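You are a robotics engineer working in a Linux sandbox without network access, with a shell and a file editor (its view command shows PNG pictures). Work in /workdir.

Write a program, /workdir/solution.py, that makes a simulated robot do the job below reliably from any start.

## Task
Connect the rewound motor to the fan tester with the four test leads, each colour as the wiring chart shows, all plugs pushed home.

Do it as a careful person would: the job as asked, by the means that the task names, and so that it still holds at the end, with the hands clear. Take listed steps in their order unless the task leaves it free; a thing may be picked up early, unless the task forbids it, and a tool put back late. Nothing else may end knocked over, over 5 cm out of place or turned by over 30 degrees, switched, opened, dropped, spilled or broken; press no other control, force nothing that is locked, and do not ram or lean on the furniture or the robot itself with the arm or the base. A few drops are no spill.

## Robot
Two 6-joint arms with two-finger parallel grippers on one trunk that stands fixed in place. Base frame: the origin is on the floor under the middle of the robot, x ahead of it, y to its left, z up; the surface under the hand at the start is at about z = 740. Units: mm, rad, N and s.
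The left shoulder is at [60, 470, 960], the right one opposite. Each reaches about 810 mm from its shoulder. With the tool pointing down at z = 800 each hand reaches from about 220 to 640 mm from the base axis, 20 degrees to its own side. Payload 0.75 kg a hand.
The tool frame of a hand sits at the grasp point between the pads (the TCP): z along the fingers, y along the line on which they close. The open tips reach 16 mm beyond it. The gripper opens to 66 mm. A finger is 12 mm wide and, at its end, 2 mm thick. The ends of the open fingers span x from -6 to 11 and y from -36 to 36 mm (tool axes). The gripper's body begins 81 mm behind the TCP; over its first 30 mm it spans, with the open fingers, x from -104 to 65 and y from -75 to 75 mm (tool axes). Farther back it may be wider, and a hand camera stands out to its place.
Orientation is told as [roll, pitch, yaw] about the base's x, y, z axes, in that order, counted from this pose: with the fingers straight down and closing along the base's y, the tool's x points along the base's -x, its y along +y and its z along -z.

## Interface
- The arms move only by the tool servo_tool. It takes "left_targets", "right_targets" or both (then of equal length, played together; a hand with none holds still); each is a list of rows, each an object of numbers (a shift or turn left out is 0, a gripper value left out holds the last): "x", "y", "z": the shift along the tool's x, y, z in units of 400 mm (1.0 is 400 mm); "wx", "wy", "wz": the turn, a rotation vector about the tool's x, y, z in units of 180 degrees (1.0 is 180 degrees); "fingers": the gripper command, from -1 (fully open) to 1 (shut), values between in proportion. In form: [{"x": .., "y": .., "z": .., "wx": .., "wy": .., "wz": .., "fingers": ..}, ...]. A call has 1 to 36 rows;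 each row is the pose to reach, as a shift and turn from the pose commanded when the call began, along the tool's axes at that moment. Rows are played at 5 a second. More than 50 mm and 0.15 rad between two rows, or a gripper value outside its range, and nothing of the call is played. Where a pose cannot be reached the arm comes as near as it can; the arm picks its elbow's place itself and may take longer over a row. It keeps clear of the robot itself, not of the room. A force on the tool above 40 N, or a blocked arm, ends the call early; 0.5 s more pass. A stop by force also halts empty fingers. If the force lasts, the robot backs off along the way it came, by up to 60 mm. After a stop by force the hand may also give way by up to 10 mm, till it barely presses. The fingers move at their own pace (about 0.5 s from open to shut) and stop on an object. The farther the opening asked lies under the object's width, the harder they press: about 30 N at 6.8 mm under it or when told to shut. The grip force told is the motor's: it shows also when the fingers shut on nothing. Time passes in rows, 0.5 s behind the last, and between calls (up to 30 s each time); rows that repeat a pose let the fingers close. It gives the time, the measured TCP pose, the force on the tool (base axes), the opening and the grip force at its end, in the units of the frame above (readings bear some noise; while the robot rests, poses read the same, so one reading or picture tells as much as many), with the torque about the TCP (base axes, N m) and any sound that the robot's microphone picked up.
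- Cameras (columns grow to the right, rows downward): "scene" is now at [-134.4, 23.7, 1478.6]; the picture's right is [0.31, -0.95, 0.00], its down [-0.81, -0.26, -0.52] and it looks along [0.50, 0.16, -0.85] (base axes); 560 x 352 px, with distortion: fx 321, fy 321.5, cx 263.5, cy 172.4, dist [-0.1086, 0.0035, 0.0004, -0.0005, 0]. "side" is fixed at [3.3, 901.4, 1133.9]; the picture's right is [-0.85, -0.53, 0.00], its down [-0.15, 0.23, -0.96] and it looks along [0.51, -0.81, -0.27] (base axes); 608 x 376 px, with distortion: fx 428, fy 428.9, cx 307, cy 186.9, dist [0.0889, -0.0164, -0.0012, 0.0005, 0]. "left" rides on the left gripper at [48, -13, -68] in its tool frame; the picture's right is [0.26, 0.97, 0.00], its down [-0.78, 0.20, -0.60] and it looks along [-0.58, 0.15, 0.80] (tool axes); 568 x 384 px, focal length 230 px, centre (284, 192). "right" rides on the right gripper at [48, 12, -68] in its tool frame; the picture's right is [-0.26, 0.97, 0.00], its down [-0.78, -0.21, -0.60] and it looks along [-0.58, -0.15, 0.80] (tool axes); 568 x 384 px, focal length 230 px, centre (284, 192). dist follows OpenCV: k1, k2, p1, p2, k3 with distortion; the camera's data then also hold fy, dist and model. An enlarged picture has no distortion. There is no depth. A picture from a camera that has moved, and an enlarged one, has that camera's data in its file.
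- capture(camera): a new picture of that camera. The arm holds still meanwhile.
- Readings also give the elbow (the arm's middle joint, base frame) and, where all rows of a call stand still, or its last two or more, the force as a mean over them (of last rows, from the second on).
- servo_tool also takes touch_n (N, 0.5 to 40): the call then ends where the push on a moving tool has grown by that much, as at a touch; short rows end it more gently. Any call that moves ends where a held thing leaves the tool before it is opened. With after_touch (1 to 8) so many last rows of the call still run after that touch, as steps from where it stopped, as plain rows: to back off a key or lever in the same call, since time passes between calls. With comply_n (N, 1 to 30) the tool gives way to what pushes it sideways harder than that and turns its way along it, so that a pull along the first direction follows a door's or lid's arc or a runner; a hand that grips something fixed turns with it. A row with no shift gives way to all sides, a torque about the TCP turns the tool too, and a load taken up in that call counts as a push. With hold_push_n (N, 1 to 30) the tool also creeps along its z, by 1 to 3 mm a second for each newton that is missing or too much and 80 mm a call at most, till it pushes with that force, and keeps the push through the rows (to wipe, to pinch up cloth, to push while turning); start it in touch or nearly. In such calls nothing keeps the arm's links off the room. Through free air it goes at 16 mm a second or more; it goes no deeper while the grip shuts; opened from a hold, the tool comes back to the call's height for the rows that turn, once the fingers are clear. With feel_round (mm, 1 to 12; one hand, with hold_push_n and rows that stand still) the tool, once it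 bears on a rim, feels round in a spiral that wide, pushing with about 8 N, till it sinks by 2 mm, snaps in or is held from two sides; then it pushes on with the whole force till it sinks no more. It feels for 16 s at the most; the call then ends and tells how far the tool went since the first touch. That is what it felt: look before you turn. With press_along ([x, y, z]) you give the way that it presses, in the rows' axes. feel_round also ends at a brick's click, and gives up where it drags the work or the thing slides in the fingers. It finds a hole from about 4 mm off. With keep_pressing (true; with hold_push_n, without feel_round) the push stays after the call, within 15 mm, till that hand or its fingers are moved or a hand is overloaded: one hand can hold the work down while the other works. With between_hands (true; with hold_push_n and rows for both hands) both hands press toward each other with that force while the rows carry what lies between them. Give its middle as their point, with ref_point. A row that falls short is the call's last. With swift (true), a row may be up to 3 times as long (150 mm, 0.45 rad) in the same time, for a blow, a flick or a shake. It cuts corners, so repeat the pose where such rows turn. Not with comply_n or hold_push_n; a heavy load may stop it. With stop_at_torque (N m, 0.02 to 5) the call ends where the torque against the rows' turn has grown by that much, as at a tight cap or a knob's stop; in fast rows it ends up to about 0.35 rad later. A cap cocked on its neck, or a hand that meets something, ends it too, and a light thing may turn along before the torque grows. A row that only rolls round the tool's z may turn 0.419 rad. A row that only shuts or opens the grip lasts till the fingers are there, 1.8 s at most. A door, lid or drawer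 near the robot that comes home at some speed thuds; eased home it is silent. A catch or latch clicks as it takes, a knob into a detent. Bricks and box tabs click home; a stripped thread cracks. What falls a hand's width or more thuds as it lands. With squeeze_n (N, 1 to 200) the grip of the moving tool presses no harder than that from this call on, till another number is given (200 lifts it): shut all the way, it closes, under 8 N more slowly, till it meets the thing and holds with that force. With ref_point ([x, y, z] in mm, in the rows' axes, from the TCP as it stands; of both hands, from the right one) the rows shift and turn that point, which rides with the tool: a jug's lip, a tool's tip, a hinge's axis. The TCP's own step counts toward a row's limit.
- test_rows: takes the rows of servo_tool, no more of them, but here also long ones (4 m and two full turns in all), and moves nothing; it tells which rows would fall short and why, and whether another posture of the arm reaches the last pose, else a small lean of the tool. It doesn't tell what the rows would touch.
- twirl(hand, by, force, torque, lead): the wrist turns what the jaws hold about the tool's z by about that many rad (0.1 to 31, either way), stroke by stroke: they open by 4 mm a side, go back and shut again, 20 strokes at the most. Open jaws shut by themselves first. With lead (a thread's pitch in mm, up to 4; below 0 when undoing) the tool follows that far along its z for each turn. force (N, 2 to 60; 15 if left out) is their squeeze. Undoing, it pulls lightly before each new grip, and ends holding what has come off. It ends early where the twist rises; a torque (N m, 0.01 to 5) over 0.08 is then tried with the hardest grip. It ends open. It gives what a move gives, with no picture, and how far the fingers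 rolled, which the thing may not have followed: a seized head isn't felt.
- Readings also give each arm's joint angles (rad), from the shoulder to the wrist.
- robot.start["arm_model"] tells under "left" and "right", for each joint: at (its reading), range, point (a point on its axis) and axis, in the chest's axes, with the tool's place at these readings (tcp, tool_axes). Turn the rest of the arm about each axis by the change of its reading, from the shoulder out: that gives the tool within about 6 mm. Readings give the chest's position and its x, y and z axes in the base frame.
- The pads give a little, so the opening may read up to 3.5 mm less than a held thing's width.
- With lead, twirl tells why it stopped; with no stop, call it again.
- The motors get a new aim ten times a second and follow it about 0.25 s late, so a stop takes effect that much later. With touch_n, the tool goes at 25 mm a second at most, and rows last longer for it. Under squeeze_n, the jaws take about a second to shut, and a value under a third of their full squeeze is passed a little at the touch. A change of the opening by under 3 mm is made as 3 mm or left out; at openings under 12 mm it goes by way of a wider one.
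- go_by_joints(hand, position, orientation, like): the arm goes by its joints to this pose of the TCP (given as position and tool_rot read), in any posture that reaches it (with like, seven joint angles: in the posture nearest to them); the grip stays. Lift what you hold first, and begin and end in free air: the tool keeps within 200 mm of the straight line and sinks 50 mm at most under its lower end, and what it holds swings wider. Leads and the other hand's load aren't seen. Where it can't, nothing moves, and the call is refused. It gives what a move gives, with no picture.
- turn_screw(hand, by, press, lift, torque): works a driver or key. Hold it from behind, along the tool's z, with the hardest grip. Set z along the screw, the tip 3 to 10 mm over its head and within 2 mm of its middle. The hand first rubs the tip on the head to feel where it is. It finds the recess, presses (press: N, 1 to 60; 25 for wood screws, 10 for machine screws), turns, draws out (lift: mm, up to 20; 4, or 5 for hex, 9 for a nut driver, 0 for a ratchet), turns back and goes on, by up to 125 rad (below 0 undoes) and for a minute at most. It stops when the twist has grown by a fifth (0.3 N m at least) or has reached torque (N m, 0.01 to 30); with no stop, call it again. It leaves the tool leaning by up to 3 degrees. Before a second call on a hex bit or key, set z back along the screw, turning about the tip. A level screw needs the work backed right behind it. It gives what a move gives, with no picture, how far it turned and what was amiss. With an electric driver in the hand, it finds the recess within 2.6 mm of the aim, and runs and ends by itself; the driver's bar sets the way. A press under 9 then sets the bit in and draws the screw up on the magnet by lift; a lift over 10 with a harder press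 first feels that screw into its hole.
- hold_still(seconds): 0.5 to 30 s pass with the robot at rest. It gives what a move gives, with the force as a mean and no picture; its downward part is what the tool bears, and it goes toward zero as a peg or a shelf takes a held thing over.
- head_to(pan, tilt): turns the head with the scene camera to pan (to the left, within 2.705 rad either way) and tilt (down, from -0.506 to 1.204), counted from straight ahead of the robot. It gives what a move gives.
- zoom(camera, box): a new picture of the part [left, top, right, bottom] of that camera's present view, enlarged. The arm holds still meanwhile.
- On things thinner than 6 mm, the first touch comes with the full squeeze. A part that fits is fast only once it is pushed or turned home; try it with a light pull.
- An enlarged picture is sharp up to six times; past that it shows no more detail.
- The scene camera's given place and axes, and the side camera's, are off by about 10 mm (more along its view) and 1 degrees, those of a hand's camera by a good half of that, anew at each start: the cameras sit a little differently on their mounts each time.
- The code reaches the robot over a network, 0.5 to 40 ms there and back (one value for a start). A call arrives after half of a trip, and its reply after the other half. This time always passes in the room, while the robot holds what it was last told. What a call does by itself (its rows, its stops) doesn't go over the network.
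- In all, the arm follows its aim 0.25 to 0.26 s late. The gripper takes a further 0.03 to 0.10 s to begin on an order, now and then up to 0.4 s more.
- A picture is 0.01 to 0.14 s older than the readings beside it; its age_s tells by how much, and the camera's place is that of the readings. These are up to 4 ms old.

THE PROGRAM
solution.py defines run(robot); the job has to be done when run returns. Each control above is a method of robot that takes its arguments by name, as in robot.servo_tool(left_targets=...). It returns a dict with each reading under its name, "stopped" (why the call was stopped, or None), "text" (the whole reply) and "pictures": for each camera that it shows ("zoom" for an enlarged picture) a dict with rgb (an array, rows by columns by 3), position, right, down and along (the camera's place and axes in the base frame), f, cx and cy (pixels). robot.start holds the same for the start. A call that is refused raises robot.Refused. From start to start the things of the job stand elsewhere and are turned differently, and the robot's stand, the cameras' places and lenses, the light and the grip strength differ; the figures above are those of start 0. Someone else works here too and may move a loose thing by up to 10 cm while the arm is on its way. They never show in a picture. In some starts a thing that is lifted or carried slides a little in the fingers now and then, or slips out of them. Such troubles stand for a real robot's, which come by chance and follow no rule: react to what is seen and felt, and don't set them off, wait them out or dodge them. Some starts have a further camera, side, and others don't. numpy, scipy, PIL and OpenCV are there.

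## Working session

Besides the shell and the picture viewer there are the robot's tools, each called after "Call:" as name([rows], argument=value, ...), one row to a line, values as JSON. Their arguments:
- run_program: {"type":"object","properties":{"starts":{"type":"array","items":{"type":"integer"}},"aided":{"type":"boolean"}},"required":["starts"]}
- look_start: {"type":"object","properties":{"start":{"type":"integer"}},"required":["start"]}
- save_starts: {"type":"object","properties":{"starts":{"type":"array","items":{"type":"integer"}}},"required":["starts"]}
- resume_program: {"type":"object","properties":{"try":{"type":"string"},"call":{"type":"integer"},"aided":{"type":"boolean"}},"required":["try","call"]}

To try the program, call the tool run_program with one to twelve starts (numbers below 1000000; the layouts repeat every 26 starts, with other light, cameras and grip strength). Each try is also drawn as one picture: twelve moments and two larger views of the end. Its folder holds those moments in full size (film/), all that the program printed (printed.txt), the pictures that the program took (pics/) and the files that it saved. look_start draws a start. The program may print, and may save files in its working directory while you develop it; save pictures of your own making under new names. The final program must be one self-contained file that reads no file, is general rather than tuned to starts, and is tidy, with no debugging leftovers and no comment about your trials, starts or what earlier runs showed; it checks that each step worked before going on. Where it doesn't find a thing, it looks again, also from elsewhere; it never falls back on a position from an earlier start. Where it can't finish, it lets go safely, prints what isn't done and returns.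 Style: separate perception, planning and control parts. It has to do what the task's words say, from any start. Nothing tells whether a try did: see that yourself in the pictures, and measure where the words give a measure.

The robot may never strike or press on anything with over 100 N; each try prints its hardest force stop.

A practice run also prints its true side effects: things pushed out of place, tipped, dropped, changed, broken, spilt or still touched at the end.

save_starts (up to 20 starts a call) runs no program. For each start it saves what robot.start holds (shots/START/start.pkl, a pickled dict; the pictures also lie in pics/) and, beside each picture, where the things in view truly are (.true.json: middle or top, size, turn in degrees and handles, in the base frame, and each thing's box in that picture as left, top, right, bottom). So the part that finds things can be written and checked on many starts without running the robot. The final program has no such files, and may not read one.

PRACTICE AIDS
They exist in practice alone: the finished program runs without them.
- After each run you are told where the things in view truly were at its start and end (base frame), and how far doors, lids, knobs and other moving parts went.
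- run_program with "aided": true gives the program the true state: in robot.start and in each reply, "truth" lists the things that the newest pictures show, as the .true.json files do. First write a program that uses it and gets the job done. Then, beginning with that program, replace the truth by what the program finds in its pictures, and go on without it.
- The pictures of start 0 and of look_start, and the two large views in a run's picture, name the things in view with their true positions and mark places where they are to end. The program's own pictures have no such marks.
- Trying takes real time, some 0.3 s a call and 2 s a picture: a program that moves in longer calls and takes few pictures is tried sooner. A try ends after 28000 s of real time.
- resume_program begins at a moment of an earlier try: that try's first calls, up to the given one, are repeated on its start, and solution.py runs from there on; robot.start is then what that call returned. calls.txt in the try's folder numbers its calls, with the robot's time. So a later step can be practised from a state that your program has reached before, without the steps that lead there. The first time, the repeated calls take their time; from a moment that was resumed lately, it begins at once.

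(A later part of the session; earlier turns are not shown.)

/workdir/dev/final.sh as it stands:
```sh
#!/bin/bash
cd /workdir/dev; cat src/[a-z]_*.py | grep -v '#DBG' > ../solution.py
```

```bash
cd /workdir/dev; cat src/i_plan*
```

```text
# =================================================================================================
# Planning: grasps, approaches and routes
# =================================================================================================

TILTS = np.array([20, 25, 30, 15, 35]) * DEG
ROLLS = np.arange(-40, 41, 5) * DEG
SKEWS = np.array([0, -15, 15, -30, 30]) * DEG
WRIGGLES = np.array([12, 7, 4]) * DEG
SOCKET_OPENING = 24.0
LAYOVER_COST, TOW_COST = 25.0, 10.0
PIN_HANDLE = 28.0


@dataclass
class Box:
    """An obstacle, by its lowest and highest corner in a pose's frame."""
    pose: Pose
    low: tuple
    high: tuple

    @property
    def corners(self):
        return self.pose @ grid(*zip(self.low, self.high))

    def distance(self, points):
        """How near the points come; below 0 if one is inside."""
        local = self.pose.inverse @ points
        beyond = np.maximum(self.low - local, local - self.high)
        return (np.linalg.norm(np.maximum(beyond, 0), axis=-1) + np.minimum(beyond.max(-1), 0)).min()


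ROBOT_DECK = Box(Pose(), (-400, -700, 0), (172, 700, 833))


def obstacles(panels, but=None):
    """The robot's deck, the instruments and the plugs in them, but for one given as (instrument, socket)."""
    boxes, foot = [ROBOT_DECK], BENCH_Z - SOCKET_Z
    for panel in panels:
        boxes += [Box(panel.pose, (near, -half, foot), (far, half, foot + top))
                  for near, far, half, top in INSTRUMENT_BLOCKS[panel.name]]
        boxes += [Box(panel.pose, (-42, SOCKET_Y[k] - 7, -7), (0, SOCKET_Y[k] + 7, 7))
                  for k in panel.plugs if (panel.name, k) != but]
    return boxes


def block(low, high):
    """Points that fill a box, about 14 mm apart."""
    return grid(*[np.linspace(a, b, int((b - a) / 14) + 2) for a, b in zip(low, high)])


def hand_points(side):
    """Points that fill the fingers, and the rest of a hand with its cameras, in the tool frame."""
    fingers = [finger_corners(sign, SOCKET_OPENING, back) for sign in (1, -1) for back in range(15, 100, 14)]
    camera = Pose((48, -13 if side == "left" else 13, -68), turn("y", -37 * DEG))
    body = [block((-36, -76, -112), (36, 76, -81)), block((-104, -24, -140), (65, 24, -94)),
            block((-32, -32, -225), (32, 32, -112)), camera @ block((-22, -26, -28), (22, 26, 2))]
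    return np.concatenate(fingers), np.concatenate(body)


HAND_POINTS = {side: hand_points(side) for side in SIDES}


def clearance(side, tool, boxes, doubt=0.0):
    """How far the hand and forearm keep from the boxes and from what lies on the bench.

    The fingers, which the camera guides, count as farther off than they are, and the rest as
    nearer by the doubt.
    """
    elbow, wrist, _ = arm_frames(side, joint_angles(side, tool))
    forearm = np.linspace(wrist.position, elbow.position, 12)
    fingers, body = (tool @ points for points in HAND_POINTS[side])
    gaps = [(box.distance(fingers) + 6, box.distance(body) - doubt, box.distance(forearm) - 35) for box in boxes]
    return min(body[:, 2].min() - BENCH_Z - 6, np.min(gaps))


def strain(side, tool):
    """0 for a pose well within the arm's joint ranges, rising to infinity at their ends."""
    waist, lean, elbow, forearm_roll, bend, wrist_roll = joint_angles(side, tool)
    room = np.array([elbow - 0.33, 1.36 - lean, 2.8 - elbow, bend - 0.15, 2.15 - bend,
                     2.4 - abs(forearm_roll), 2.98 - abs(wrist_roll), 1.9 - abs(waist)])
    return np.inf if room.min() < 0 else (ramp(room, 0.3, 0) ** 2).sum() * 3


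def risk(side, tools, boxes, doubt=0.0):
    """The cost of working at these tool poses: infinite if one can't be reached or collides."""
    cost, gap = max(strain(side, tool) for tool in tools), np.inf
    for tool in tools:
        if cost == np.inf or (gap := min(gap, clearance(side, tool, boxes, doubt))) < 5:
            return np.inf
    return cost + 8 * ramp(gap, 26, 5) ** 2


def cheapest(options):
    """Of the (cost, choice) pairs the one with the least cost; (infinity, None) if there is none."""
    return min(options, key=lambda option: option[0], default=(np.inf, None))


@dataclass
class Grasp:
    """How a hand takes a lying plug: leaning back over the cable (tilt), aside (roll), and askew.

    The fingertips come down this far ahead of the body's middle. A grasp that is towing serves
    only to draw the plug out of a tight place, by its body or by its pin.
    """
    side: str
    tilt: float
    roll: float = 0.0
    skew: float = 0.0
    ahead: float = 0.0
    towing: bool = False

    @property
    def by_pin(self):
        return self.ahead > BODY_LENGTH / 2

    @property
    def opening(self):
        return (17.0 if self.by_pin else 23.0) + 16 * abs(np.sin(self.skew)) + 7 * abs(np.sin(self.roll))

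    @property
    def squared(self):
        """This grasp once the fingers have closed and squared the plug up."""
        return replace(self, roll=self.roll * self.by_pin, skew=np.pi * round(self.skew / np.pi))

    @property
    def held(self):
        """The held plug's pose in the tool frame."""
        return self.squared.tool(Pose()).inverse

    def tool(self, plug, above=0.0):
        """The tool's pose with the open fingers astride the plug, or this far above that."""
        aside, rise = 3 * np.sin(self.roll) * np.cos(self.skew), self.opening / 2 * abs(np.sin(self.roll))
        lean = turn("zxy", self.skew, self.roll, -self.tilt) @ TOOL_DOWN
        return plug.level @ Pose((self.ahead - 1, aside, above - 3 + rise), lean) @ Pose((0, 0, -FINGER_END))

    def standoff(self, plug):
        """The tool's pose for a first look at the plug."""
        return self.tool(plug, 15.0) @ Pose((0, 0, -110))


def plug_roll(plug):
    """How far the plug's uppermost face is rolled out of the level."""
    return wrapped(4 * np.arctan2(plug.axes[2, 1], plug.axes[2, 2])) / 4


def lookout(side, face, socket, roll):
    """The pose of a held plug from which the hand's camera sees past it to the row of sockets."""
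    return facing(face, socket, roll, 40.0, 95.0).shifted(face.axes[:, 1] * (22 if side == "left" else -22))


@dataclass
class Approach:
    """How far a plug is rolled about its pin at the socket, and how far to each side of that when pushed."""
    roll: float
    wriggle: float


def plan_insertion(side, held, face, socket, boxes):
    """The best way to bring a plug so held into a socket: (cost, approach).

    The farther the line of the push passes from the shoulder, the less hard the arm can push.
    """
    lever = abs((face.inverse @ SHOULDERS[side])[1] - SOCKET_Y[socket])
    rolls, wriggles = grid(ROLLS, WRIGGLES).T
    costs = (rolls / (30 * DEG)) ** 2 + (WRIGGLES[0] - wriggles) / DEG + (max(lever - 430, 0) / 55) ** 2
    options = []
    for cost, roll, wriggle in sorted(zip(costs, rolls, wriggles)):
        if cost < min(cheapest(options)[0], LAYOVER_COST):
            plugs = [facing(face, socket, roll + swing, -PIN_LENGTH - 2) for swing in (-wriggle, wriggle)]
            plugs += [facing(face, socket, roll, 15), lookout(side, face, socket, roll)]
            options.append((cost + risk(side, [plug @ held.inverse for plug in plugs], boxes), Approach(roll, wriggle)))
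    return cheapest(options)


def plan_grasp(plain, plug, boxes):
    """The best way to take a lying plug by rolling and skewing a plain grasp: (cost, grasp).

    Fingers that are rolled too far from the body's faces would close on its edges.
    """
    rolls, skews = grid(ROLLS, SKEWS).T
    awry = 0 * rolls if plain.by_pin else np.abs(rolls * np.cos(plain.skew) - plug_roll(plug))
    costs = (awry / (14 * DEG)) ** 2 + (rolls / (28 * DEG)) ** 2 + (skews / (14 * DEG)) ** 2
    options = []
    for cost, roll, skew in sorted(zip(np.where(awry < 21 * DEG, costs, np.inf), rolls, skews)):
        if cost < cheapest(options)[0]:
            grasp = replace(plain, roll=roll, skew=plain.skew + skew)
            tools = [grasp.tool(plug), grasp.tool(plug, 30), grasp.tool(plug, 60), grasp.standoff(plug)]
            options.append((cost + risk(grasp.side, tools, boxes, doubt=11.0), grasp))
    return cheapest(options)


def plan_connection(plug, face, socket, boxes, failed=()):
    """The best grasp with which a lying plug can be brought into a socket: (cost, grasp).

    A grasp from which the plug has to be laid down again on its way costs LAYOVER_COST more.
    """
    options = []
    for tilt, side in itertools.product(TILTS, SIDES):
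        cost = ((tilt - TILTS[0]) / (8 * DEG)) ** 2 + 4 * sum((g.side, g.tilt) == (side, tilt) for g in failed)
        cost += min(plan_insertion(side, Grasp(side, tilt).held, face, socket, boxes)[0], LAYOVER_COST)
        if cost < cheapest(options)[0]:
            grasp_cost, grasp = plan_grasp(Grasp(side, tilt), plug, boxes)
            options.append((cost + grasp_cost, grasp))
    return cheapest(options)


def plan_tow(plug, boxes, failed=(), covered=False):
    """The best grasp, of the body or the pin and from either end, for towing a plug: (cost, grasp).

    Fingers at the pin lean away from the body. They alone can take a plug that lies under a cord.
    """
    ways = [] if covered else [(0, tilt, skew) for tilt in (15, 35, 0) for skew in (0, 180)]
    ways += [(PIN_HANDLE, 15, 180), (PIN_HANDLE, -15, 0), (PIN_HANDLE, 30, 180), (PIN_HANDLE, -30, 0)]
    options = []
    for (ahead, tilt, skew), side in itertools.product(ways, SIDES):
        plain = Grasp(side, tilt * DEG, 0.0, skew * DEG, ahead, towing=True)
        cost = 2 * plain.by_pin + sum(2 * (g.ahead == ahead) + 3 * ((g.side, g.tilt) == (side, plain.tilt)) for g in failed)
        if cost < cheapest(options)[0]:
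            grasp_cost, grasp = plan_grasp(plain, plug, boxes)
            options.append((cost + grasp_cost, grasp))
    return cheapest(options)


def plan_regrasp(face, socket, boxes, failed=()):
    """The best way to take a plug that stands in a socket: (cost, (grasp, approach))."""
    options = []
    for tilt, side in itertools.product(TILTS, SIDES):
        cost, approach = plan_insertion(side, Grasp(side, tilt).held, face, socket, boxes)
        cost += ((tilt - TILTS[0]) / (8 * DEG)) ** 2 + 3 * sum(g.side == side for g in failed)
        options.append((cost, (Grasp(side, tilt), approach)))
    return cheapest(options)


def plan_pickup(plug, face, socket, boxes, failed, covered=False):
    """The grasp for a lying plug, or None.

    A plug that lies too tight or under a cord, or that withstands other tries, is towed.
    """
    cost, grasp = plan_connection(plug, face, socket, boxes, failed)
    excess = cost - min(plan_regrasp(face, socket, boxes)[0], LAYOVER_COST)
    if len(failed) in ((0, 1, 3) if covered else (2, 4)):
        excess = np.inf
    if excess > TOW_COST:
        tow_cost, tow = plan_tow(plug, boxes, failed, covered)
        if tow_cost + TOW_COST < excess:
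            return tow
    return grasp if cost < np.inf else None


def plan_lift(grasp, tool, plug, boxes):
    """Tool poses that lift a plug. If there is room, its free end is first drawn out from under any cord."""
    drawn = plug.level.axes[:, 0] * (45 if grasp.by_pin else -28)
    for shifts in ([(0, 0, 8), drawn + (0, 0, 10), drawn + (0, 0, 77)], [(0, 0, 32), drawn / 2 + (0, 0, 77)]):
        path = [tool.shifted(shift) for shift in shifts]
        if risk(grasp.side, path[1:], boxes, doubt=11.0) < np.inf:
            return path
    return [tool.shifted((0, 0, 77))]


def plan_layover(side, tool, held, face, socket, boxes, clutter):
    """A place to lay a held plug, from where it can go to its socket; None if there is none.

    clutter(plug) tells from 0 to 1 how much already lies about a place.
    """
    near, present = facing(face, socket, 0.0, 110.0).position, (tool @ held).heading
    headings = (present, *np.array((0, -45, 45, -90, 90)) * DEG)
    places = [level_pose(x, y, PLUG_Z, heading)
              for x, y, heading in grid(np.arange(270, 460, 20), np.arange(-250, 451, 20), headings)]
    places.sort(key=lambda plug: np.linalg.norm(plug.position - near) + 1200 * clutter(plug)
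                + 70 * abs(wrapped(plug.heading - present)))
    free = (plug for plug in places
            if risk(side, [plug.shifted((0, 0, above)) @ held.inverse for above in (0, 50)], boxes, doubt=15.0) < 2)
    least, options = plan_regrasp(face, socket, boxes)[0], []
    for plug in itertools.islice(free, 20):
        options.append((plan_connection(plug, face, socket, boxes)[0], plug))
        if options[-1][0] < least + 3:
            break
    return cheapest(options)[1]


def joint_path(side, poses):
    """Tool poses at short steps while the joints go evenly from each of these poses to the next."""
    path = []
    for first, second in itertools.pairwise(joint_angles(side, pose) for pose in poses):
        count = int(np.abs(second - first) @ (16, 14, 10, 7, 8, 6)) + 1
        path += [arm_frames(side, joints)[2] for joints in np.linspace(first, second, count + 1)[1:]]
    return path


def plan_route(side, start, goal, boxes):
    """Tool poses that lead to a goal round the boxes, by the least detour up and toward the robot."""
    wanted = min(45.0, *(clearance(side, pose, boxes) - 2 for pose in (start, goal)))
    floor = min(start.position[2], goal.position[2], BENCH_Z + 100) - 5
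    detours = grid((0, 60, 130), (0, 60, 130), (0, 60, 120))
    routes = []
    for rise, descent, back in sorted(detours, key=lambda detour: detour @ (1, 1, 1.2)):
        vias = [start.shifted((0, 0, rise)), goal.shifted((0, 0, descent))]
        if back:
            middle = joint_path(side, vias)
            vias.insert(1, middle[len(middle) // 2].shifted((-back, 0, 0)))
        if all(strain(side, via) < np.inf or via.position.tolist() == end.position.tolist()
               for via, end in zip(vias, (start, start, goal) if back else (start, goal))):
            path = joint_path(side, [start, *vias, goal])
            lack = max(max(wanted - clearance(side, pose, boxes), floor - pose.position[2]) for pose in path)
            routes.append((lack, path))
            if lack <= 0:
                break
    return cheapest(routes)[1]
```

```bash
cd /workdir/dev; cat src/m_arm* src/p_skills*
```

```text
# =================================================================================================
# Control: cameras and arms
# =================================================================================================

class Setback(Exception):
    """A step did not work out."""


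class Listener:
    """Passes calls on to the robot, and counts the snaps of plugs that its microphone hears."""

    def __init__(self, robot):
        self.robot, self.start, self.snaps = robot, robot.start, 0

    def __getattr__(self, control):
        def call(**arguments):
            try:
                reply = getattr(self.robot, control)(**arguments)
            except self.robot.Refused as refusal:
                raise Setback(f"{control} was refused: {refusal}") from refusal
            self.snaps += any(line.startswith("heard") and "snap" in line for line in reply["text"].splitlines())
            trace(control, reply)  #DBG
            return reply
        return call


def cube(centre, half):
    return centre + grid(*[(-half, half)] * 3)


def zoom_on(robot, name, present, points):
    """An enlarged picture of the part of a camera's present view that holds the points."""
    pixels = np.clip(present.project(points), 0, present.size)
    low, high = pixels.min(0), pixels.max(0)
    extent = present.size * np.clip(((high - low) / present.size).max(), 1 / 6, 1.0)
    corner = np.clip((low + high - extent) / 2, 0, present.size - extent)
    return robot.zoom(camera=name, box=[int(v) for v in np.r_[corner, corner + extent]])["pictures"]["zoom"]


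class Head:
    """The head with the scene camera."""

    def __init__(self, robot):
        self.robot, self.angles, self.present = robot, None, None

    def aim(self, pan, tilt):
        if self.angles != (pan, tilt):
            self.robot.head_to(pan=pan, tilt=tilt)
            self.angles, self.present = (pan, tilt), View(self.robot.capture(camera="scene")["pictures"]["scene"])

    def look(self, points):
        """A view enlarged about the points."""
        return View(zoom_on(self.robot, "scene", self.present, points))


class Arm:
    """One arm with its gripper and camera. Every move is counted from the measured pose.

    The hand is truly turned a few degrees from its reading; twist holds that turn as last seen.
    """

    def __init__(self, robot, side):
        self.robot, self.side, self.twist = robot, side, Pose()
        self.read(robot.start)
        self.lens = robot.start["pictures"][side]
        self.mount = self.stated_mount = self.reading.inverse @ View(self.lens).camera

    @property
    def pose(self):
        return self.reading @ self.twist

    def read(self, reply):
        axes = Rotation.from_euler("xyz", reply[f"{self.side}_tool_rot"]).as_matrix() @ TOOL_DOWN
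        self.reading = Pose(reply[f"{self.side}_position"], axes)
        self.opening = reply[f"{self.side}_grip_width"]
        self.holding = self.opening > 1.0 and reply[f"{self.side}_grip_force"] > 5
        self.force = np.array(reply[f"{self.side}_contact_force"], float)

    def calibrate(self):
        """Find where the hand's camera truly sits, from the open fingers. Tells if that worked."""
        picture = self.robot.capture(camera=self.side)["pictures"][self.side]
        mount, share = calibrate_hand_camera(picture, View(picture).camera @ self.stated_mount.inverse, self.opening)
        log("calibrate", self.side, share)  #DBG
        if share > 0.8:
            self.mount = mount
        return share > 0.8

    def true_up(self, seen, axes):
        """Correct the twist so that a thing seen at this pose gets its known axes; returns its pose."""
        relative = self.pose.inverse @ seen
        self.twist = Pose(axes=self.reading.axes.T @ axes @ relative.axes.T)
        return self.pose @ relative

    def look(self, points=None):
        """A view from the hand's camera: all of it, or enlarged about the points."""
        if points is None:
            picture = self.robot.capture(camera=self.side)["pictures"][self.side]
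        else:
            picture = zoom_on(self.robot, self.side, View(self.lens, self.pose @ self.mount), points)
        self.reading = View(picture).camera @ self.stated_mount.inverse
        return View(picture, self.pose @ self.mount, self.pose, self.opening)

    def play(self, poses, opening=None, stride=40.0, **options):
        """Pass through the poses in rows no longer than the stride. Returns why it stopped, or None."""
        poses = [pose @ self.twist.inverse for pose in poses]
        while poses:
            rows, last = [], self.reading
            while poses and len(rows) < 36:
                step = last.step_to(poses[0])
                parts = np.ceil(max(np.linalg.norm(step[:3]) / stride, np.linalg.norm(step[3:]) / 0.13))
                last = last.stepped(step / parts) if parts > 1 else poses.pop(0)
                row = self.reading.step_to(last) / np.repeat((400, np.pi), 3)
                rows.append(dict(zip(("x", "y", "z", "wx", "wy", "wz"), row.tolist())))
                if opening is not None:
                    rows[-1]["fingers"] = float(np.clip(1 - opening / 33, -1, 1))
            reply = self.robot.servo_tool(**{f"{self.side}_targets": rows}, **options)
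            self.read(reply)
            if reply["stopped"] or (poses and np.linalg.norm(self.reading.step_to(last)[:3]) > 60):
                return reply["stopped"] or "the arm fell short"
        return None

    def go(self, *poses, **options):
        """Pass through the poses in free air."""
        stopped = self.play(poses, **options)
        if stopped:
            raise Setback(f"the {self.side} arm was stopped: {stopped}")

    def settle(self, goal, tolerance, tries=3):
        """Go to a near pose, and nudge the soft joints on till the readings agree with it."""
        for _ in range(tries):
            step = self.pose.step_to(goal)
            if np.linalg.norm(step[:3]) < tolerance and np.linalg.norm(step[3:]) < 0.02:
                break
            self.go(goal, stride=15.0)

    def grip(self, opening, **options):
        return self.play([self.pose] * 4, opening, **options)

    def edge_to(self, goal, onward, point, tolerance, tries=4):
        """Go to a near pose so that every joint comes in from the side that a move onward needs.

        The joints' friction then holds them all back alike each time, and they go on without slack.
        It is done again till a point of the tool is on its line onward within the tolerance.
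        """
        joints = joint_angles(self.side, goal @ self.twist.inverse)
        lead = wrapped(joint_angles(self.side, goal.shifted(4 * onward) @ self.twist.inverse) - joints)
        run_up = lead + np.where(lead < 0, -1, 1) * JOINT_SLACK
        for _ in range(tries):
            self.go(*[arm_frames(self.side, joints - part * run_up)[2] @ self.twist for part in (1, 1, 0.5, 0.15, 0)])
            log("  edge", self.pose @ point - goal @ point, goal.step_to(self.pose)[3:] / DEG)  #DBG
            if np.linalg.norm(np.cross(self.pose @ point - goal @ point, onward)) < tolerance:
                break

    def land(self, goal, heights):
        """Come down through these heights over a pose, till the fingers bear lightly on something."""
        free = self.force[2]
        for height in heights:
            stopped = self.play([goal.shifted((0, 0, height))], stride=4.0, touch_n=15)
            log("  land", height, self.pose.position - goal.position, self.force[2] - free, bool(stopped))  #DBG
            if stopped or self.force[2] - free > 6:
                break


class Push:
    """A push along a line through a point, from the hand's present pose.

    The joints are soft, so their aims are set ahead by as much as the wanted force bends them,
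    and by their friction where they turn back.
    """

    def __init__(self, arm, direction, point):
        self.arm, self.direction, self.start, self.aim = arm, direction, arm.reading, arm.reading
        self.point, self.roll = arm.reading.inverse @ point, 0.0
        self.joints = joint_angles(arm.side, arm.reading)
        self.lead = self.ways = self.ways_to(arm.reading.shifted(4 * direction))

    @property
    def travel(self):
        return (self.arm.reading @ self.point - self.start @ self.point) @ self.direction

    def ways_to(self, place):
        return np.sign(wrapped(joint_angles(self.arm.side, place) - self.joints))

    def apply(self, force, travel, roll=None):
        """Push with this force from so far along the line, and so far rolled about it.

        Returns why the arm was stopped, or None.
        """
        arm, pivot, roll = self.arm, Pose(self.start @ self.point), self.roll if roll is None else roll
        place = pivot.stepped(np.r_[travel * self.direction, roll * self.direction]) @ pivot.inverse @ self.start
        if roll != self.roll:
            self.ways = self.ways_to(place)
        self.joints, self.roll = joint_angles(arm.side, place), roll
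        wrench = force * np.r_[self.direction, np.cross(place.axes @ self.point, self.direction)]
        ahead = jacobian(arm.side, place).T @ wrench / JOINT_STIFFNESS + JOINT_FRICTION * (self.ways - self.lead)
        aim = arm_frames(arm.side, self.joints + ahead)[2]
        step, self.aim = self.aim.inverse @ aim, aim
        return arm.play([arm.reading @ step @ arm.twist])

# =================================================================================================
# Control: taking a plug and putting it into a socket
# =================================================================================================

def holds_plug(arm):
    return BODY_WIDTH - 4 < arm.opening < BODY_WIDTH + 1.5


def sight_plug(arm, colour, expected):
    """The plug near its expected pose as the hand's camera sees it, and whether a cord lies over it."""
    view = arm.look(cube(expected.position, 70))
    found = find_plugs(view, colour, expected.position[:2], (85, 85))
    log("sight", [(s, p.position - expected.position, wrapped(p.heading - expected.heading) / DEG) for s, p in found])  #DBG
    for _, plug in found:
        askew = wrapped(2 * (plug.heading - expected.heading)) / 2
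        if np.linalg.norm(plug.position - expected.position) < 70 and abs(askew) < 25 * DEG:
            guess = level_pose(*plug.position, expected.heading + askew)
            plug, view = refit_plug(arm, colour, guess, rough=True)
            if plug is not guess:
                if lies_reversed(view, colour, plug):
                    plug = plug @ Pose(axes=turn("z", np.pi))
                return plug, lies_under_cord(view, colour, plug)
    raise Setback(f"the {colour} plug is not where it was seen")


def refit_plug(arm, colour, plug, rough=False):
    """The lying plug's pose from a close look, and that view. The pose stays if the look tells nothing."""
    view = arm.look(cube(plug.position, 32 if rough else 22))
    spread = (10, 10, 8, 0.05, 0.05, 0.2) if rough else (4, 4, 3, 0.05, 0.05, 0.05)
    fit = fit_lying_plug(view, colour, plug, spread)
    log("refit", fit.pose.position, Rotation.from_matrix(fit.pose.axes).as_euler("ZXY") / DEG, fit.share, fit.count)  #DBG
    dbg(view, "plug", plugpts(view, fit.pose))  #DBG
    return (fit.pose if fit.share > 0.55 and fit.count > 30 else plug), view


def get_astride(arm, colour, grasp, plug):
    """From above, lower the open fingers to the bench at both sides of the plug.

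    Where they land on something, such as another lead, they try a little farther along. Returns
    about the pose that the plug will have in the tool frame.
    """
    for shift, highest in ((0, 4), (3, 4), (-2, 4)) if grasp.by_pin else ((0, 4), (-7, 5), (6, 6.5)):
        trial = replace(grasp, ahead=grasp.ahead + shift)
        arm.settle(trial.tool(plug, 28), 3.0, 2)
        plug, _ = refit_plug(arm, colour, plug)
        arm.edge_to(trial.tool(plug, 17), DOWN, FINGERTIPS, 1.5, 3)
        arm.land(trial.tool(plug), np.arange(4.5, -5, -1.5))
        plug, _ = refit_plug(arm, colour, plug)
        along, aside, above = (arm.pose @ FINGERTIPS - trial.tool(plug) @ FINGERTIPS) @ plug.level.axes
        log("astride", along, aside, above, arm.force)  #DBG
        if abs(along) < (3.5 if grasp.by_pin else 6) and abs(aside) < 6 and above < highest:
            return trial.held @ Pose((-along, 0, -above))
        arm.go(arm.pose.shifted((0, 0, 36)), stride=10.0)
    raise Setback(f"the fingers did not get astride the {colour} plug")


def take_plug(arm, colour, grasp, plug, boxes):
    """From the grasp's standoff, pick the sighted plug up. Returns about its pose in the tool frame."""
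    arm.settle(grasp.tool(plug, 55), 4.0, 2)
    plug, view = refit_plug(arm, colour, plug, rough=True)
    if lies_reversed(view, colour, plug):
        raise Setback(f"the {colour} plug lies the other way round")
    if abs(plug_roll(plug)) > 15 * DEG and not grasp.by_pin:
        cost, suited = plan_grasp(grasp.squared, plug, boxes)
        log("ROLLED", plug_roll(plug) / DEG, cost, suited and suited.roll / DEG)  #DBG
        if cost < np.inf:
            grasp = suited
            arm.go(grasp.tool(plug, 55), opening=grasp.opening)
            plug, _ = refit_plug(arm, colour, plug, rough=True)
    held = get_astride(arm, colour, grasp, plug)
    arm.grip(0.0, squeeze_n=10)
    log("soft width", arm.opening, arm.force)  #DBG
    arm.grip(0.0, squeeze_n=200)
    log("width", arm.opening, arm.force)  #DBG
    if not arm.holding or arm.opening > BODY_WIDTH + 6:
        arm.grip(grasp.opening)
        raise Setback(f"the fingers did not close on the {colour} plug alone")
    arm.go(*plan_lift(grasp, arm.pose, plug, boxes), stride=12.0)
    return held


def let_go(arm):
    """Lower what the hand holds till it touches, and open the fingers."""
    if arm.holding:
        arm.play([arm.pose.shifted((arm.pose.position[2] - BENCH_Z + 10) * DOWN)], stride=4.0, touch_n=4)
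    if arm.opening < SOCKET_OPENING - 3:
        arm.grip(SOCKET_OPENING)


def refit_held(arm, colour, held):
    """The held plug's pose in the tool frame from a close look, and that view."""
    view = arm.look(cube(arm.pose @ held @ (8, 0, 0), 16))
    fit = fit_held_plug(view, colour, held)
    log("held", fmt(held.step_to(fit.pose)), "abs", fmt(Grasp("left", 20 * DEG).held.step_to(fit.pose)), fit.share, fit.count)  #DBG
    dbg(view, "held", plugpts(view, arm.pose @ fit.pose))  #DBG
    if not holds_plug(arm) or fit.count < 20 or fit.share < 0.5:
        raise Setback(f"the {colour} plug does not sit well in the fingers")
    return fit.pose, view


def refit_standing(arm, colour, plug):
    """The pose of a plug in its socket from a close look. It keeps the axes given."""
    view = arm.look(cube(plug.position, 26))
    fit = fit_lying_plug(view, colour, plug, (10, 10, 10, 0.4, 0.05, 0.05))
    log("standing fit", fit.pose.position, Rotation.from_matrix(fit.pose.axes).as_euler("ZYX") / DEG, fit.share, fit.count)  #DBG
    dbg(view, "plug", plugpts(view, fit.pose))  #DBG
    if fit.share < 0.45:
        raise Setback(f"the {colour} plug is not seen in its socket")
    return Pose(fit.pose.position, plug.axes)


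class Insertion:
    """Brings a held plug from the lookout into its socket.

    face is the panel's pose as this hand sees it, which is some millimetres from the head's.
    """

    def __init__(self, arm, colour, held, panel, socket, approach):
        self.arm, self.colour, self.held = arm, colour, held
        self.panel, self.socket, self.roll, self.wriggle = panel, socket, approach.roll, approach.wriggle
        self.face, self.bias, self.snaps = panel.pose, np.array(SIGHT_BIAS), arm.robot.snaps

    @property
    def snapped(self):
        return self.arm.robot.snaps > self.snaps

    @property
    def inward(self):
        return self.face.axes[:, 0]

    @property
    def tip(self):
        """The pin's tip from the middle of the hole's mouth, in the panel's axes."""
        seen = self.face.inverse @ self.arm.pose @ self.held @ (PIN_TIP, 0, 0)
        return seen + self.bias - (0, SOCKET_Y[self.socket], 0)

    def tool_at(self, gap):
        return facing(self.face @ Pose(-self.bias), self.socket, self.roll, gap) @ self.held.inverse

    def start_push(self):
        """A push into the panel at the pin's tip or, once that is inside, at the hole's mouth."""
        return Push(self.arm, self.inward, self.arm.pose @ self.held @ (PIN_TIP - max(self.tip[0], 0), 0, 0))

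    def insert(self):
        """Put the held plug into the socket, push it home and let go."""
        self.sight_panel()
        self.arm.settle(self.tool_at(15), 4.0, 2)
        self.measure()
        for _ in range(8):
            if self.line_up():
                push = self.start_push()
                if self.enter(push):
                    self.panel.plugs[self.socket] = self.colour
                    self.panel.proud.add(self.socket)
                    return self.seat(push)
                self.back_off(push)
        raise Setback(f"the {self.colour} plug's pin did not find its hole")

    def reseat(self):
        """With open fingers, take hold of the plug that stands proud in the socket, push it home and let go."""
        self.sight_panel()
        plug = facing(self.face, self.socket, self.roll, -PROUD_DEPTH)
        for above in (45, 18):
            self.arm.settle(plug.shifted((0, 0, above)) @ self.held.inverse, 2.0)
            plug = refit_standing(self.arm, self.colour, plug)
        self.arm.settle(plug @ self.held.inverse, 1.0, 2)
        self.arm.grip(0.0)
        self.seat()

    def seat(self, push=None):
        """Go on with a push or begin one, till the plug snaps home or that seems of no use, and let go."""
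        try:
            if push:
                self.press(push)
            if not self.snapped:
                self.measure()
                self.press(self.start_push())
        finally:
            self.arm.grip(SOCKET_OPENING)
            if self.snapped:
                self.panel.proud.discard(self.socket)

    def sight_panel(self):
        """Find the row of sockets, looking again from higher up while its words are hidden."""
        for shift in ((0, 0, 35), (0, -45 if self.arm.side == "left" else 45, 0), None):
            view = self.arm.look(self.face @ grid((0,), (-125, 125), (-40, 55)))
            hide_plug(view, self.arm.pose @ self.held)
            face, likeness, read = locate_sockets(view, self.panel, self.face)
            if read or (not shift and likeness > 0.8):
                self.face = self.arm.true_up(face, self.face.axes)
                log("twist", fmt(Pose().step_to(self.arm.twist)))  #DBG
                return
            if shift:
                self.arm.go(self.arm.pose.shifted(self.face.axes @ shift), stride=15.0)
        raise Setback(f"the {self.panel.name}'s sockets are not where they were seen")

    def measure(self):
        """Look at the plug and the sockets anew."""
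        wide = self.arm.look(self.face @ grid((0,), (-85, 85), (-15, 15)))
        self.held, close = refit_held(self.arm, self.colour, self.held)
        for view in (wide, close):
            hide_plug(view, self.arm.pose @ self.held)
            hide_standing_plugs(view, self.face, self.panel.plugs.keys() - {self.socket})
        shifts = sorted(grid(*[(0, 7, -7, 14, -14)] * 2, (0,)), key=np.linalg.norm)
        fit = best_fit((fit_sockets([close, wide], self.face @ Pose(shift), (4, 4, 4, 0.015, 0.015, 0.015),
                                    (6, 4, 2, 1, 1)) for shift in shifts), 0.6)
        dbg(close, "near", ringpts(fit.pose) + plugpts(close, self.arm.pose @ self.held)); dbg(wide, "wide", ringpts(fit.pose))  #DBG
        log("measure", fmt(self.face.step_to(fit.pose)), fit.share, fit.count)  #DBG
        if fit.share < 0.35:
            raise Setback(f"the {self.panel.name}'s sockets are out of sight")
        self.face = fit.pose
        log("  tip", self.tip)  #DBG

    def line_up(self):
        """Bring the pin just before the hole. Tells if it is seen there."""
        self.arm.edge_to(self.tool_at(5), self.inward, self.held @ (PIN_TIP, 0, 0), 0.6)
        self.measure()
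        return np.linalg.norm(self.tip[1:]) < 1.0

    def enter(self, push):
        """Ease the pin in, with little force if it misses. Tells if it went in."""
        gap = -self.tip[0]
        for depth in (-1.0, 1.5, 3.5, 5.5, 7.0):
            stopped = push.apply(0.6 * max(depth, 0), gap + depth)
            log("  enter", depth, self.tip, self.arm.force @ self.face.axes)  #DBG
            if stopped or (depth > 2 and self.tip[0] < depth - 2.8):
                break
        log("entered?", self.tip, self.arm.force @ self.face.axes)  #DBG
        return self.tip[0] > 3.0

    def back_off(self, push):
        """Draw back from a miss. A pin that stands on the face shows how deep the camera misjudges it."""
        try:
            self.measure()
            if abs(self.tip[0]) < 3:
                sight = (self.arm.pose @ self.held @ (PIN_TIP, 0, 0) - self.arm.pose @ self.arm.mount.position) @ self.face.axes
                self.bias -= 0.5 * sight * (self.tip[0] - 0.5) / sight[0]
            log("MISSED, bias", self.bias, self.tip)  #DBG
        finally:
            push.apply(0, push.travel)
            self.arm.edge_to(self.tool_at(8), -self.inward, FINGERTIPS, np.inf)
        self.measure()

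    def press(self, push):
        """Push harder by steps while rolling the plug to and fro, and let the arm go slack again.

        The rolling frees the pin of its friction, so that less force is needed than would slide the
        instrument. The push ends if that begins to slide all the same.
        """
        home = push.travel + np.clip(PIN_LENGTH - self.tip[0], 5, PIN_LENGTH)
        for stroke, force in enumerate(np.arange(4, 18, 0.15 + 0.03 * self.wriggle / DEG)):
            stopped = push.apply(force, min(push.travel, home), -(-1) ** stroke * self.wriggle)
            log("  press", force, self.tip, self.arm.force @ self.face.axes)  #DBG
            if stopped or self.snapped or push.travel > home + 3:
                break
        log("PUSH", self.panel.name, self.socket, self.arm.side, "snap", int(self.snapped), "F", force, "lever", abs((self.face.inverse @ SHOULDERS[self.arm.side])[1] - SOCKET_Y[self.socket]), "tip", self.tip)  #DBG
        if not stopped:
            if not self.snapped:
                push.apply(4, min(push.travel, home), 0.0)
            push.apply(0, push.travel - 1)
        log("  slack", self.tip, self.arm.force @ self.face.axes)  #DBG
```

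```bash
cd /workdir/dev; cat src/t_job*; cat t22.py; cat summ.py; cat build.sh; cat dbg.py
```

```text
# =================================================================================================
# The job
# =================================================================================================

HEAD_AIMS = ((0.08, 0.8), (0.45, 0.75), (-0.3, 0.75))
PARKING = {side: Pose((320, 540 * sign, 1000), TOOL_DOWN) for side, sign in zip(SIDES, (1, -1))}
HAND_STATIONS = (("left", 230, 420), ("left", 230, 200), ("left", 330, 60),
                 ("right", 230, -330), ("right", 230, -120), ("right", 330, -200))
BENCH_MIDDLE, BENCH_EXTENT = (410, 90), (260, 540)
SURE_SCORE, DOUBTFUL_SCORE = 1.08, 0.86
LEAD_REACH, OVER_CORDS = 450.0, BENCH_Z + 135
MOST_ROUNDS, MOST_SETBACKS = 40, 16
MOST_SETBACKS = 9  #DBG


@dataclass
class Task:
    """A loose plug and the socket that it belongs in.

    sighted tells that a hand's camera has found the plug, covered that it lay under a cord.
    """
    colour: str
    plug: Pose
    panel: Panel
    socket: int
    grasp: Grasp = None
    sighted: bool = False
    covered: bool = False


class Job:
    """What is known of the bench, and the steps that connect the leads."""

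    def __init__(self, robot):
        robot = Listener(robot)
        self.head = Head(robot)
        self.arms = {side: Arm(robot, side) for side in SIDES}
        self.panels, self.sockets = {}, {}
        self.bench_views, self.failed, self.reseats = [], [], {}

    @property
    def boxes(self):
        return obstacles(self.panels.values())

    def open_panels(self, colour):
        return [panel for panel in self.panels.values() if colour not in panel.plugs.values()]

    def missing(self):
        """The connections that are still to be made, as (colour, instrument)."""
        made = [(colour, panel.name) for panel in self.panels.values()
                for socket, colour in panel.plugs.items() if socket not in panel.proud]
        return [pair for pair in itertools.product(COLOURS, INSTRUMENT_BLOCKS) if pair not in made]

    def run(self):
        """Work on till everything is connected or there were too many setbacks."""
        setbacks = 0
        for _ in range(MOST_ROUNDS):
            if not self.missing() or setbacks >= MOST_SETBACKS:
                break
            for step in (self.work, self.withdraw, self.inspect):
                try:
                    step()
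                except Setback as setback:
                    print(f"Setback: {setback}.")
                    setbacks += 1

    def work(self):
        """Do the next thing. A plug that stands proud goes first, unless it has withstood three tries."""
        if not self.sockets:
            self.get_ready()
            self.find_panels()
            self.read_chart()
        for panel in self.panels.values():
            self.track_panel(panel)
        loose = any(self.open_panels(colour) for colour in COLOURS)
        for panel in self.panels.values():
            for socket in panel.proud:
                if len(self.reseats.setdefault((panel.name, socket), [])) < 3 or not loose:
                    return self.reseat(panel, socket)
        return self.carry_out(self.choose())

    # ---- moving about

    def travel(self, arm, goal, **options):
        arm.go(*plan_route(arm.side, arm.pose, goal, self.boxes), **options)

    def park(self, arm):
        if np.linalg.norm(arm.pose.position - PARKING[arm.side].position) > 40:
            self.travel(arm, PARKING[arm.side])

    def take_turn(self, side):
        """The arm on this side, with the other one parked."""
        for other in self.arms.values():
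            if other.side != side:
                self.park(other)
        return self.arms[side]

    def withdraw(self):
        """Draw both hands back from whatever they are at and up out of the cords, and park them."""
        for arm in self.arms.values():
            if arm.pose.position[2] < BENCH_Z + 90:
                back = arm.pose @ Pose((0, 0, -70))
                arm.play([back, back.shifted((0, 0, max(OVER_CORDS - back.position[2], 0)))], stride=15.0)
            for _ in range(3):
                try:
                    self.park(arm)
                    break
                except Setback:
                    arm.play([arm.pose.shifted((-30, 0, 60))], stride=15.0)

    def get_ready(self):
        """Calibrate each hand's camera over the bare bench, and clear the head's view."""
        for arm, sign in zip(self.arms.values(), (1, -1)):
            for x, y in ((360, 400), (300, 300), (380, 500)):
                self.travel(arm, Pose((x, y * sign, 950), TOOL_DOWN), opening=WIDE_OPEN)
                if arm.calibrate():
                    break
            self.park(arm)

    # ---- looking

    def cameras(self):
        """Cameras to search with, one after another; each is brought into place first."""
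        self.head.aim(*HEAD_AIMS[0])
        yield self.head
        for side, x, y in HAND_STATIONS:
            self.travel(self.take_turn(side), Pose((x, y, 950), TOOL_DOWN), opening=WIDE_OPEN)
            yield self.arms[side]
        self.park(self.arms[side])
        for aim in HEAD_AIMS[1:]:
            self.head.aim(*aim)
            yield self.head

    def find_panels(self):
        for camera in self.cameras():
            for y in (80, 280, -120):
                view = camera.look(grid((380, 660), (y - 190, y + 190), (SOCKET_Z,)))
                for score, face in find_socket_rows(view, (520, y), (190, 230)):
                    if all(np.linalg.norm(face.position - p.pose.position) > 100 for p in self.panels.values()):
                        close = camera.look(face @ grid((0,), (-120, 120), (-30, 45)))
                        for _, face in find_socket_rows(close, face.position[:2], (40, 130)):
                            panel = describe_panel(close, fit_upright(close, face))
                            self.panels.setdefault(panel.name, panel)
                            log("panel", panel.name, score, panel.pose.position, panel.pose.heading / DEG)  #DBG
                if len(self.panels) == 2:
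                    return
        raise Setback("the motor's and the tester's sockets were not both found")

    def read_chart(self):
        middle = np.mean([panel.pose.position for panel in self.panels.values()], 0) + (260, 0, 150)
        for camera in self.cameras():
            bars = find_chart_bars(camera.look(middle + grid((0,), (-450, 450), (-180, 220))), middle)
            if bars:
                view = camera.look(np.concatenate([cube(end, 115) * (0, 1, 1) + (middle[0], 0, 0)
                                                   for bar in bars.values() for end in bar]))
                bars = find_chart_bars(view, middle)
            if bars:
                sockets = {name: match_words(chart_words(view, bars, end), self.panels[name].words)
                           for end, name in enumerate(("motor", "tester"))}
                log("chart", sockets)  #DBG
                if all(sockets.values()):
                    self.sockets = sockets
                    return
        raise Setback("the wiring chart could not be read")

    def track_panel(self, panel):
        """Look with the head whether an instrument has moved."""
        self.head.aim(*HEAD_AIMS[0])
        panel.pose = follow_panel(self.head.look(panel.pose @ grid((0,), (-200, 200), (-125, 140))), panel)

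    def survey_bench(self, camera):
        """Look over the bench anew, with the instruments and the plugs in them left out."""
        tiles = [grid((190, 620), (y - 270, y + 270), (PLUG_Z,)) for y in (320, -130)]
        self.bench_views = [camera.look(tile) for tile in (tiles if camera is self.head else [None])]
        for view, box in itertools.product(self.bench_views, self.boxes[1:]):
            view.hide(np.maximum(box.corners, (-np.inf, -np.inf, BENCH_Z + 22)), 0)

    def loose_plugs(self, colour, least_score):
        found = [plug for view in self.bench_views for plug in find_plugs(view, colour, BENCH_MIDDLE, BENCH_EXTENT)]
        log("lying", colour, [(s, p.position[:2], p.heading / DEG) for s, p in best_apart(found, 0.8)])  #DBG
        plugs = []
        for score, plug in best_apart(found):
            failures = self.failures(colour, plug)
            sure = score > SURE_SCORE or any(task.sighted for task in failures)
            if len(failures) < (5 if sure else 1 if score > least_score else 0):
                plugs.append(plug)
        return plugs

    def check_plugs(self, panel, sockets):
        """Forget those of the sockets' plugs that are not seen standing there, so that they are done again."""
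        view = self.head.look(panel.pose @ grid((-120, 0), (-130, 130), (-50, 40)))
        for socket in list(sockets):
            if not shows_plug(view, panel.pose, socket, panel.plugs[socket]):
                del panel.plugs[socket]
                panel.proud.discard(socket)

    def inspect(self):
        """Look at the plugs that stand proud, or at all of them once all seems done."""
        done = not self.missing()
        for panel in self.panels.values():
            if done or panel.proud:
                self.track_panel(panel)
                self.check_plugs(panel, panel.plugs if done else panel.proud)

    # ---- choosing

    def failures(self, colour, plug):
        """The tasks that came to nothing with a plug of this colour at this place."""
        return [task for task in self.failed
                if task.colour == colour and np.linalg.norm(task.plug.position - plug.position) < 20]

    def lead_tasks(self, colour, least_score):
        """The loose plugs of a lead with their sockets, each with a rank; the least goes first.

        Plugs near the instruments go first, before other leads come to hang over them.
        """
        panels = self.open_panels(colour)
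        plugs = self.loose_plugs(colour, least_score)[:len(panels)]

        def way(plug, panel):
            return np.linalg.norm(facing(panel.pose, self.sockets[panel.name][colour], 0, 15).position - plug.position)

        def rank(plug, panel):
            dragged = max(max(way(other, panel) for other in plugs) - LEAD_REACH, 0)
            return (min(box.distance(plug.position) for box in self.boxes[1:]) + dragged
                    + 300 * max(len(self.failures(colour, plug)) - 2, 0))

        order = min(itertools.permutations(panels), key=lambda order: sum(map(way, plugs, order)))
        return [(rank(plug, panel), Task(colour, plug, panel, self.sockets[panel.name][colour]))
                for plug, panel in zip(plugs, order)]

    def plan(self, task):
        """Give the task a grasp. Tells if there is one."""
        failed = [failure.grasp for failure in self.failures(task.colour, task.plug)]
        grasp = plan_pickup(task.plug, task.panel.pose, task.socket, self.boxes, failed, task.covered)
        log("CHOICE", task.colour, task.panel.name, 0.0 if grasp else np.inf, grasp and (grasp.side, grasp.tilt / DEG, grasp.roll / DEG, grasp.skew / DEG, grasp.ahead, grasp.towing), "call", CALLS[0])  #DBG
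        task.grasp = grasp or task.grasp
        return grasp is not None

    def choose(self):
        """The next task, with its grasp."""
        for least_score, camera in ((s, camera) for s in (SURE_SCORE, DOUBTFUL_SCORE) for camera in self.cameras()):
            self.survey_bench(camera)
            ranked = [entry for colour in COLOURS if self.open_panels(colour)
                      for entry in self.lead_tasks(colour, least_score)]
            for _, task in sorted(ranked, key=lambda entry: entry[0]):
                if self.plan(task):
                    return task
        raise Setback("no loose plug was found within reach")

    # ---- connecting

    def reach_for(self, task):
        """Bring a hand over the plug; returns the plug's pose as that hand sees it.

        The grasp is planned anew where the plug proves to lie the other way round or under a cord.
        """
        for _ in range(3):
            arm = self.take_turn(task.grasp.side)
            self.travel(arm, task.grasp.standoff(task.plug), opening=task.grasp.opening)
            seen, covered = sight_plug(arm, task.colour, task.plug)
            task.sighted = True
            if seen.axes[:, 0] @ task.plug.axes[:, 0] > 0 and (task.covered or not covered):
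                return seen
            task.plug, task.covered = level_pose(*task.plug.position, seen.heading), task.covered or covered
            if not self.plan(task):
                break
        raise Setback(f"the {task.colour} plug can't be taken as it lies")

    def carry_out(self, task):
        """Take the plug and push it home. If it doesn't get into its socket, it is laid on the bench."""
        held = None
        try:
            seen = self.reach_for(task)
            arm = self.arms[task.grasp.side]
            held = take_plug(arm, task.colour, task.grasp, seen, self.boxes)
            if not task.grasp.towing:
                held, view = refit_held(arm, task.colour, held)
                if lies_under_cord(view, task.colour, arm.pose @ held):
                    let_go(arm)
                    raise Setback(f"another lead came along with the {task.colour} plug")
                self.connect(arm, task, held)
        except Setback as setback:  #DBG
            log("TROUBLE", setback, "call", CALLS[0])  #DBG
            raise  #DBG
        finally:
            if task.socket not in task.panel.plugs:
                self.failed.append(task)
                self.lay_aside(self.arms[task.grasp.side], task, held or task.grasp.held)

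    def connect(self, arm, task, held):
        if (held.inverse @ FINGERTIPS)[2] > BODY_WIDTH / 2 - 3.5:
            raise Setback(f"the {task.colour} plug is held by too little of it")
        self.track_panel(task.panel)
        cost, approach = plan_insertion(arm.side, held, task.panel.pose, task.socket, self.boxes)
        log("insertion", cost, approach and (approach.wriggle / DEG, approach.roll / DEG))  #DBG
        if cost >= LAYOVER_COST:
            raise Setback(f"the {task.colour} plug has to be taken anew to reach its socket")
        self.travel(arm, lookout(arm.side, task.panel.pose, task.socket, approach.roll) @ held.inverse, stride=25.0)
        Insertion(arm, task.colour, held, task.panel, task.socket, approach).insert()

    def reseat(self, panel, socket):
        """Take a plug that stands proud anew, and push it home."""
        colour, tried = panel.plugs[socket], self.reseats[panel.name, socket]
        log("RESEAT", colour, panel.name, "call", CALLS[0])  #DBG
        boxes = obstacles(self.panels.values(), (panel.name, socket))
        cost, (grasp, approach) = plan_regrasp(panel.pose, socket, boxes, tried)
        tried.append(grasp)
        if cost < np.inf:
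            arm = self.take_turn(grasp.side)
            goal = lookout(arm.side, panel.pose, socket, approach.roll) @ grasp.held.inverse
            self.travel(arm, goal, opening=SOCKET_OPENING)
            Insertion(arm, colour, grasp.held, panel, socket, approach).reseat()
        if socket in panel.proud:
            raise Setback(f"the {colour} plug still stands proud of the {panel.name}")

    def lay_aside(self, arm, task, held):
        """Lay the plug, if the hand holds it, on a free part of the bench or else where it was."""
        woods = [(view, colour_mask(view, "wood")) for view in self.bench_views]
        patch = grid(np.arange(-28, 29, 4), np.arange(-24, 25, 3), (-4,))

        def clutter(plug):
            return 1 - max(view.warp(wood, plug @ patch).mean() for view, wood in woods)

        try:
            if arm.holding:
                place = plan_layover(arm.side, arm.pose, held, task.panel.pose, task.socket, self.boxes, clutter)
                log("lay aside", place and (place.position, place.heading / DEG))  #DBG
                self.travel(arm, (place or task.plug).shifted((0, 0, 50)) @ held.inverse, stride=25.0)
                arm.settle((place or task.plug).shifted((0, 0, 25)) @ held.inverse, 3.0)
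        finally:
            let_go(arm)


def run(robot):
    job = Job(robot)
    job.run()
    for colour, name in job.missing():
        print(f"Not done: the {colour} lead is not plugged into the {name}.")
    if not job.missing():
        print("All eight plugs are home, as the wiring chart shows.")
from t19 import *
import collections
R=collections.defaultdict(list); ims=[]; L=[]
sol.log=lambda *a:L.append(a)
t0=time.time()
for c in C:
    if c['nth']>1: continue
    colour=c['choice'].split()[1]; v=view_of(c,opening(c)); p,sh=old(c)
    if sh<0.5: continue
    _,al=align_plug(v,colour_mask(v,colour),p.level,21,12); g=al
    f=fit_lying_plug(v,colour,g,(10,10,8,.05,.05,.2)); p=f.pose
    L.clear(); rev=lies_reversed(v,colour,p); cov=lies_under_cord(v,colour,p)
    R[colour].append((f.share*100,L[0][2],L[0][3]*100,L[1][1]))
    if rev or L[1][1]>4 or f.share<0.7: ims.append(draw(v,p,'s%.2f w%.1f u%.1f c%.0f %s'%(f.share,L[0][2],L[0][3],L[1][1],'REV'*int(rev))))
for k in sorted(R): a=np.array(R[k]); print(k,len(a),*np.percentile(a,(0,10,50,90,100),axis=0).T)
mont(ims,'v/m.png',6,(320,216)); print(time.time()-t0)
import sys,re,glob
for d in sorted(sum((glob.glob(f'/workdir/runs/{a}*') for a in sys.argv[1:]),[]),key=lambda d:(d.split('_start')[0],int(d.split('start')[-1]))):
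    print('==',d.split('/')[-1]); row=[]; ent=[]
    for l in open(d+'/log.txt'):
        n=[float(x) for x in re.findall(r'-?\d+\.?\d*',l)]
        if l.startswith('CHOICE'):
            if row: print(' ',*row)
            w=l.split(); row=[w[1][:3]+'/'+w[2][0], (w[4][1]+' t%.0f r%.0f s%.0f'%tuple(n[1:4])+(' TOW%.0f'%n[4] if 'True' in l else '') if 'inf' not in l else 'inf'),'@'+w[-1]]
        if l.startswith('RESEAT'): print(' ',*row); row=[l.strip()]
        if l.startswith('astride'): row.append('a(%.0f %.0f %.0f)'%tuple(n[:3])); ent=[]
        if l.startswith('insertion'): row.append('i%.0f/%.0f'%(n[-1],n[-2]) if len(n)>2 else 'iNone')
        if l.startswith('held'): held='z%.0f p%.0f'%(n[8],n[10])
        if l.startswith('lookout'): row.append(held)
        if l.startswith('  tip'): last=n
        if l.startswith('  edge'): ent.append(1)
        if l.startswith('entered'): row.append('e%d(%.1f %.1f)>(%.1f %.1f %.1f)'%(len(ent),last[1],last[2],*n[:3])); ent=[]
        if l.startswith('PUSH'): row.append(('SNAP' if n[1] else 'NO')+' F%.0f L%.0f d%.0f'%tuple(n[2:5]))
        if l.startswith('soft width'): row.append('sw%.0f'%n[0])
        if l.startswith('width'): row.append('w%.0f'%n[0])
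        if l.startswith('ROLLED') or l.startswith('lay aside'): row.append(l.strip())
        if l.startswith('   stopped'): row.append('[STOP '+l.split(':')[2][1:34]+' '+l.split()[-1]+']')
        if l.startswith('   heard') and 'snap' not in l: row.append('['+l.strip()+']')
        if l.startswith('PRINT'): row.append('<<'+l[6:90].strip()+'>>')
    print(' ',*row)
#!/bin/bash
# build.sh [extra files...]: development build with logging; final.sh makes the clean program
cd /workdir/dev; cat src/[a-z]_*.py dbg.py > sol.py; cat sol.py "$@" > ../solution.py

np.set_printoptions(precision=1,suppress=True,linewidth=250)
LOG=[]
def _f(x):
    if isinstance(x,(float,np.floating)): return f"{x:.2f}"
    if isinstance(x,(list,tuple)): return "("+" ".join(_f(y) for y in x)+")"
    return str(x)
def log(*a):
    with open('log.txt','a') as f: f.write(" ".join(_f(x) for x in a)+"\n")
def fmt(s): return f"{s[:3]}{s[3:]/DEG}"
N=[0]
def dbg(view,name,clouds):
    im=view.rgb.astype(np.uint8).copy()
    for pts in clouds:
        for p in np.clip(view.project(pts),-999,9999): cv2.circle(im,(int(round(p[0]*16)),int(round(p[1]*16))),8,(0,255,0),-1,shift=4)
    N[0]+=1; cv2.imwrite(f"d{N[0]:03d}_{name}.jpg",im[:,:,::-1],[cv2.IMWRITE_JPEG_QUALITY,92]); log(f"      d{N[0]:03d}_{name}") if name in('plug','near','high') else None
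def plugpts(view,pose): return [pose@convex_outline(view,pose,c,2.0)[0] for c in (PLUG_BODY,PLUG_PIN,PLUG_SLEEVE)]
def ringpts(pose): return [pose@(circle(r,n)+(0,y,0)) for y in SOCKET_Y for r,n in ((RING_RADIUS,24),(HOLE_RADIUS,8))]
_print=print
def print(*a): _print(*a); log("PRINT",*a)
CALLS=[0]
def trace(control,reply):
    CALLS[0]+=1
    for line in reply["text"].splitlines():
        if line.startswith("heard"): log("  ",line,"call",CALLS[0])
    if reply.get("stopped") and "as much as was asked" not in reply["stopped"]: log("   stopped:",reply["stopped"][:110],"call",CALLS[0])
    if control=="capture" or control=="zoom": TRUTH[0]=reply.get("truth")
TRUTH=[None]
def truth_of(*names):
    t=TRUTH[0]
    if not t: return ""
    t=t['things'] if isinstance(t,dict) else t
    return [(x['name'][:6],np.array(x['centre']),x.get('yaw')) for x in t if any(n in x['name'] for n in names)]
```

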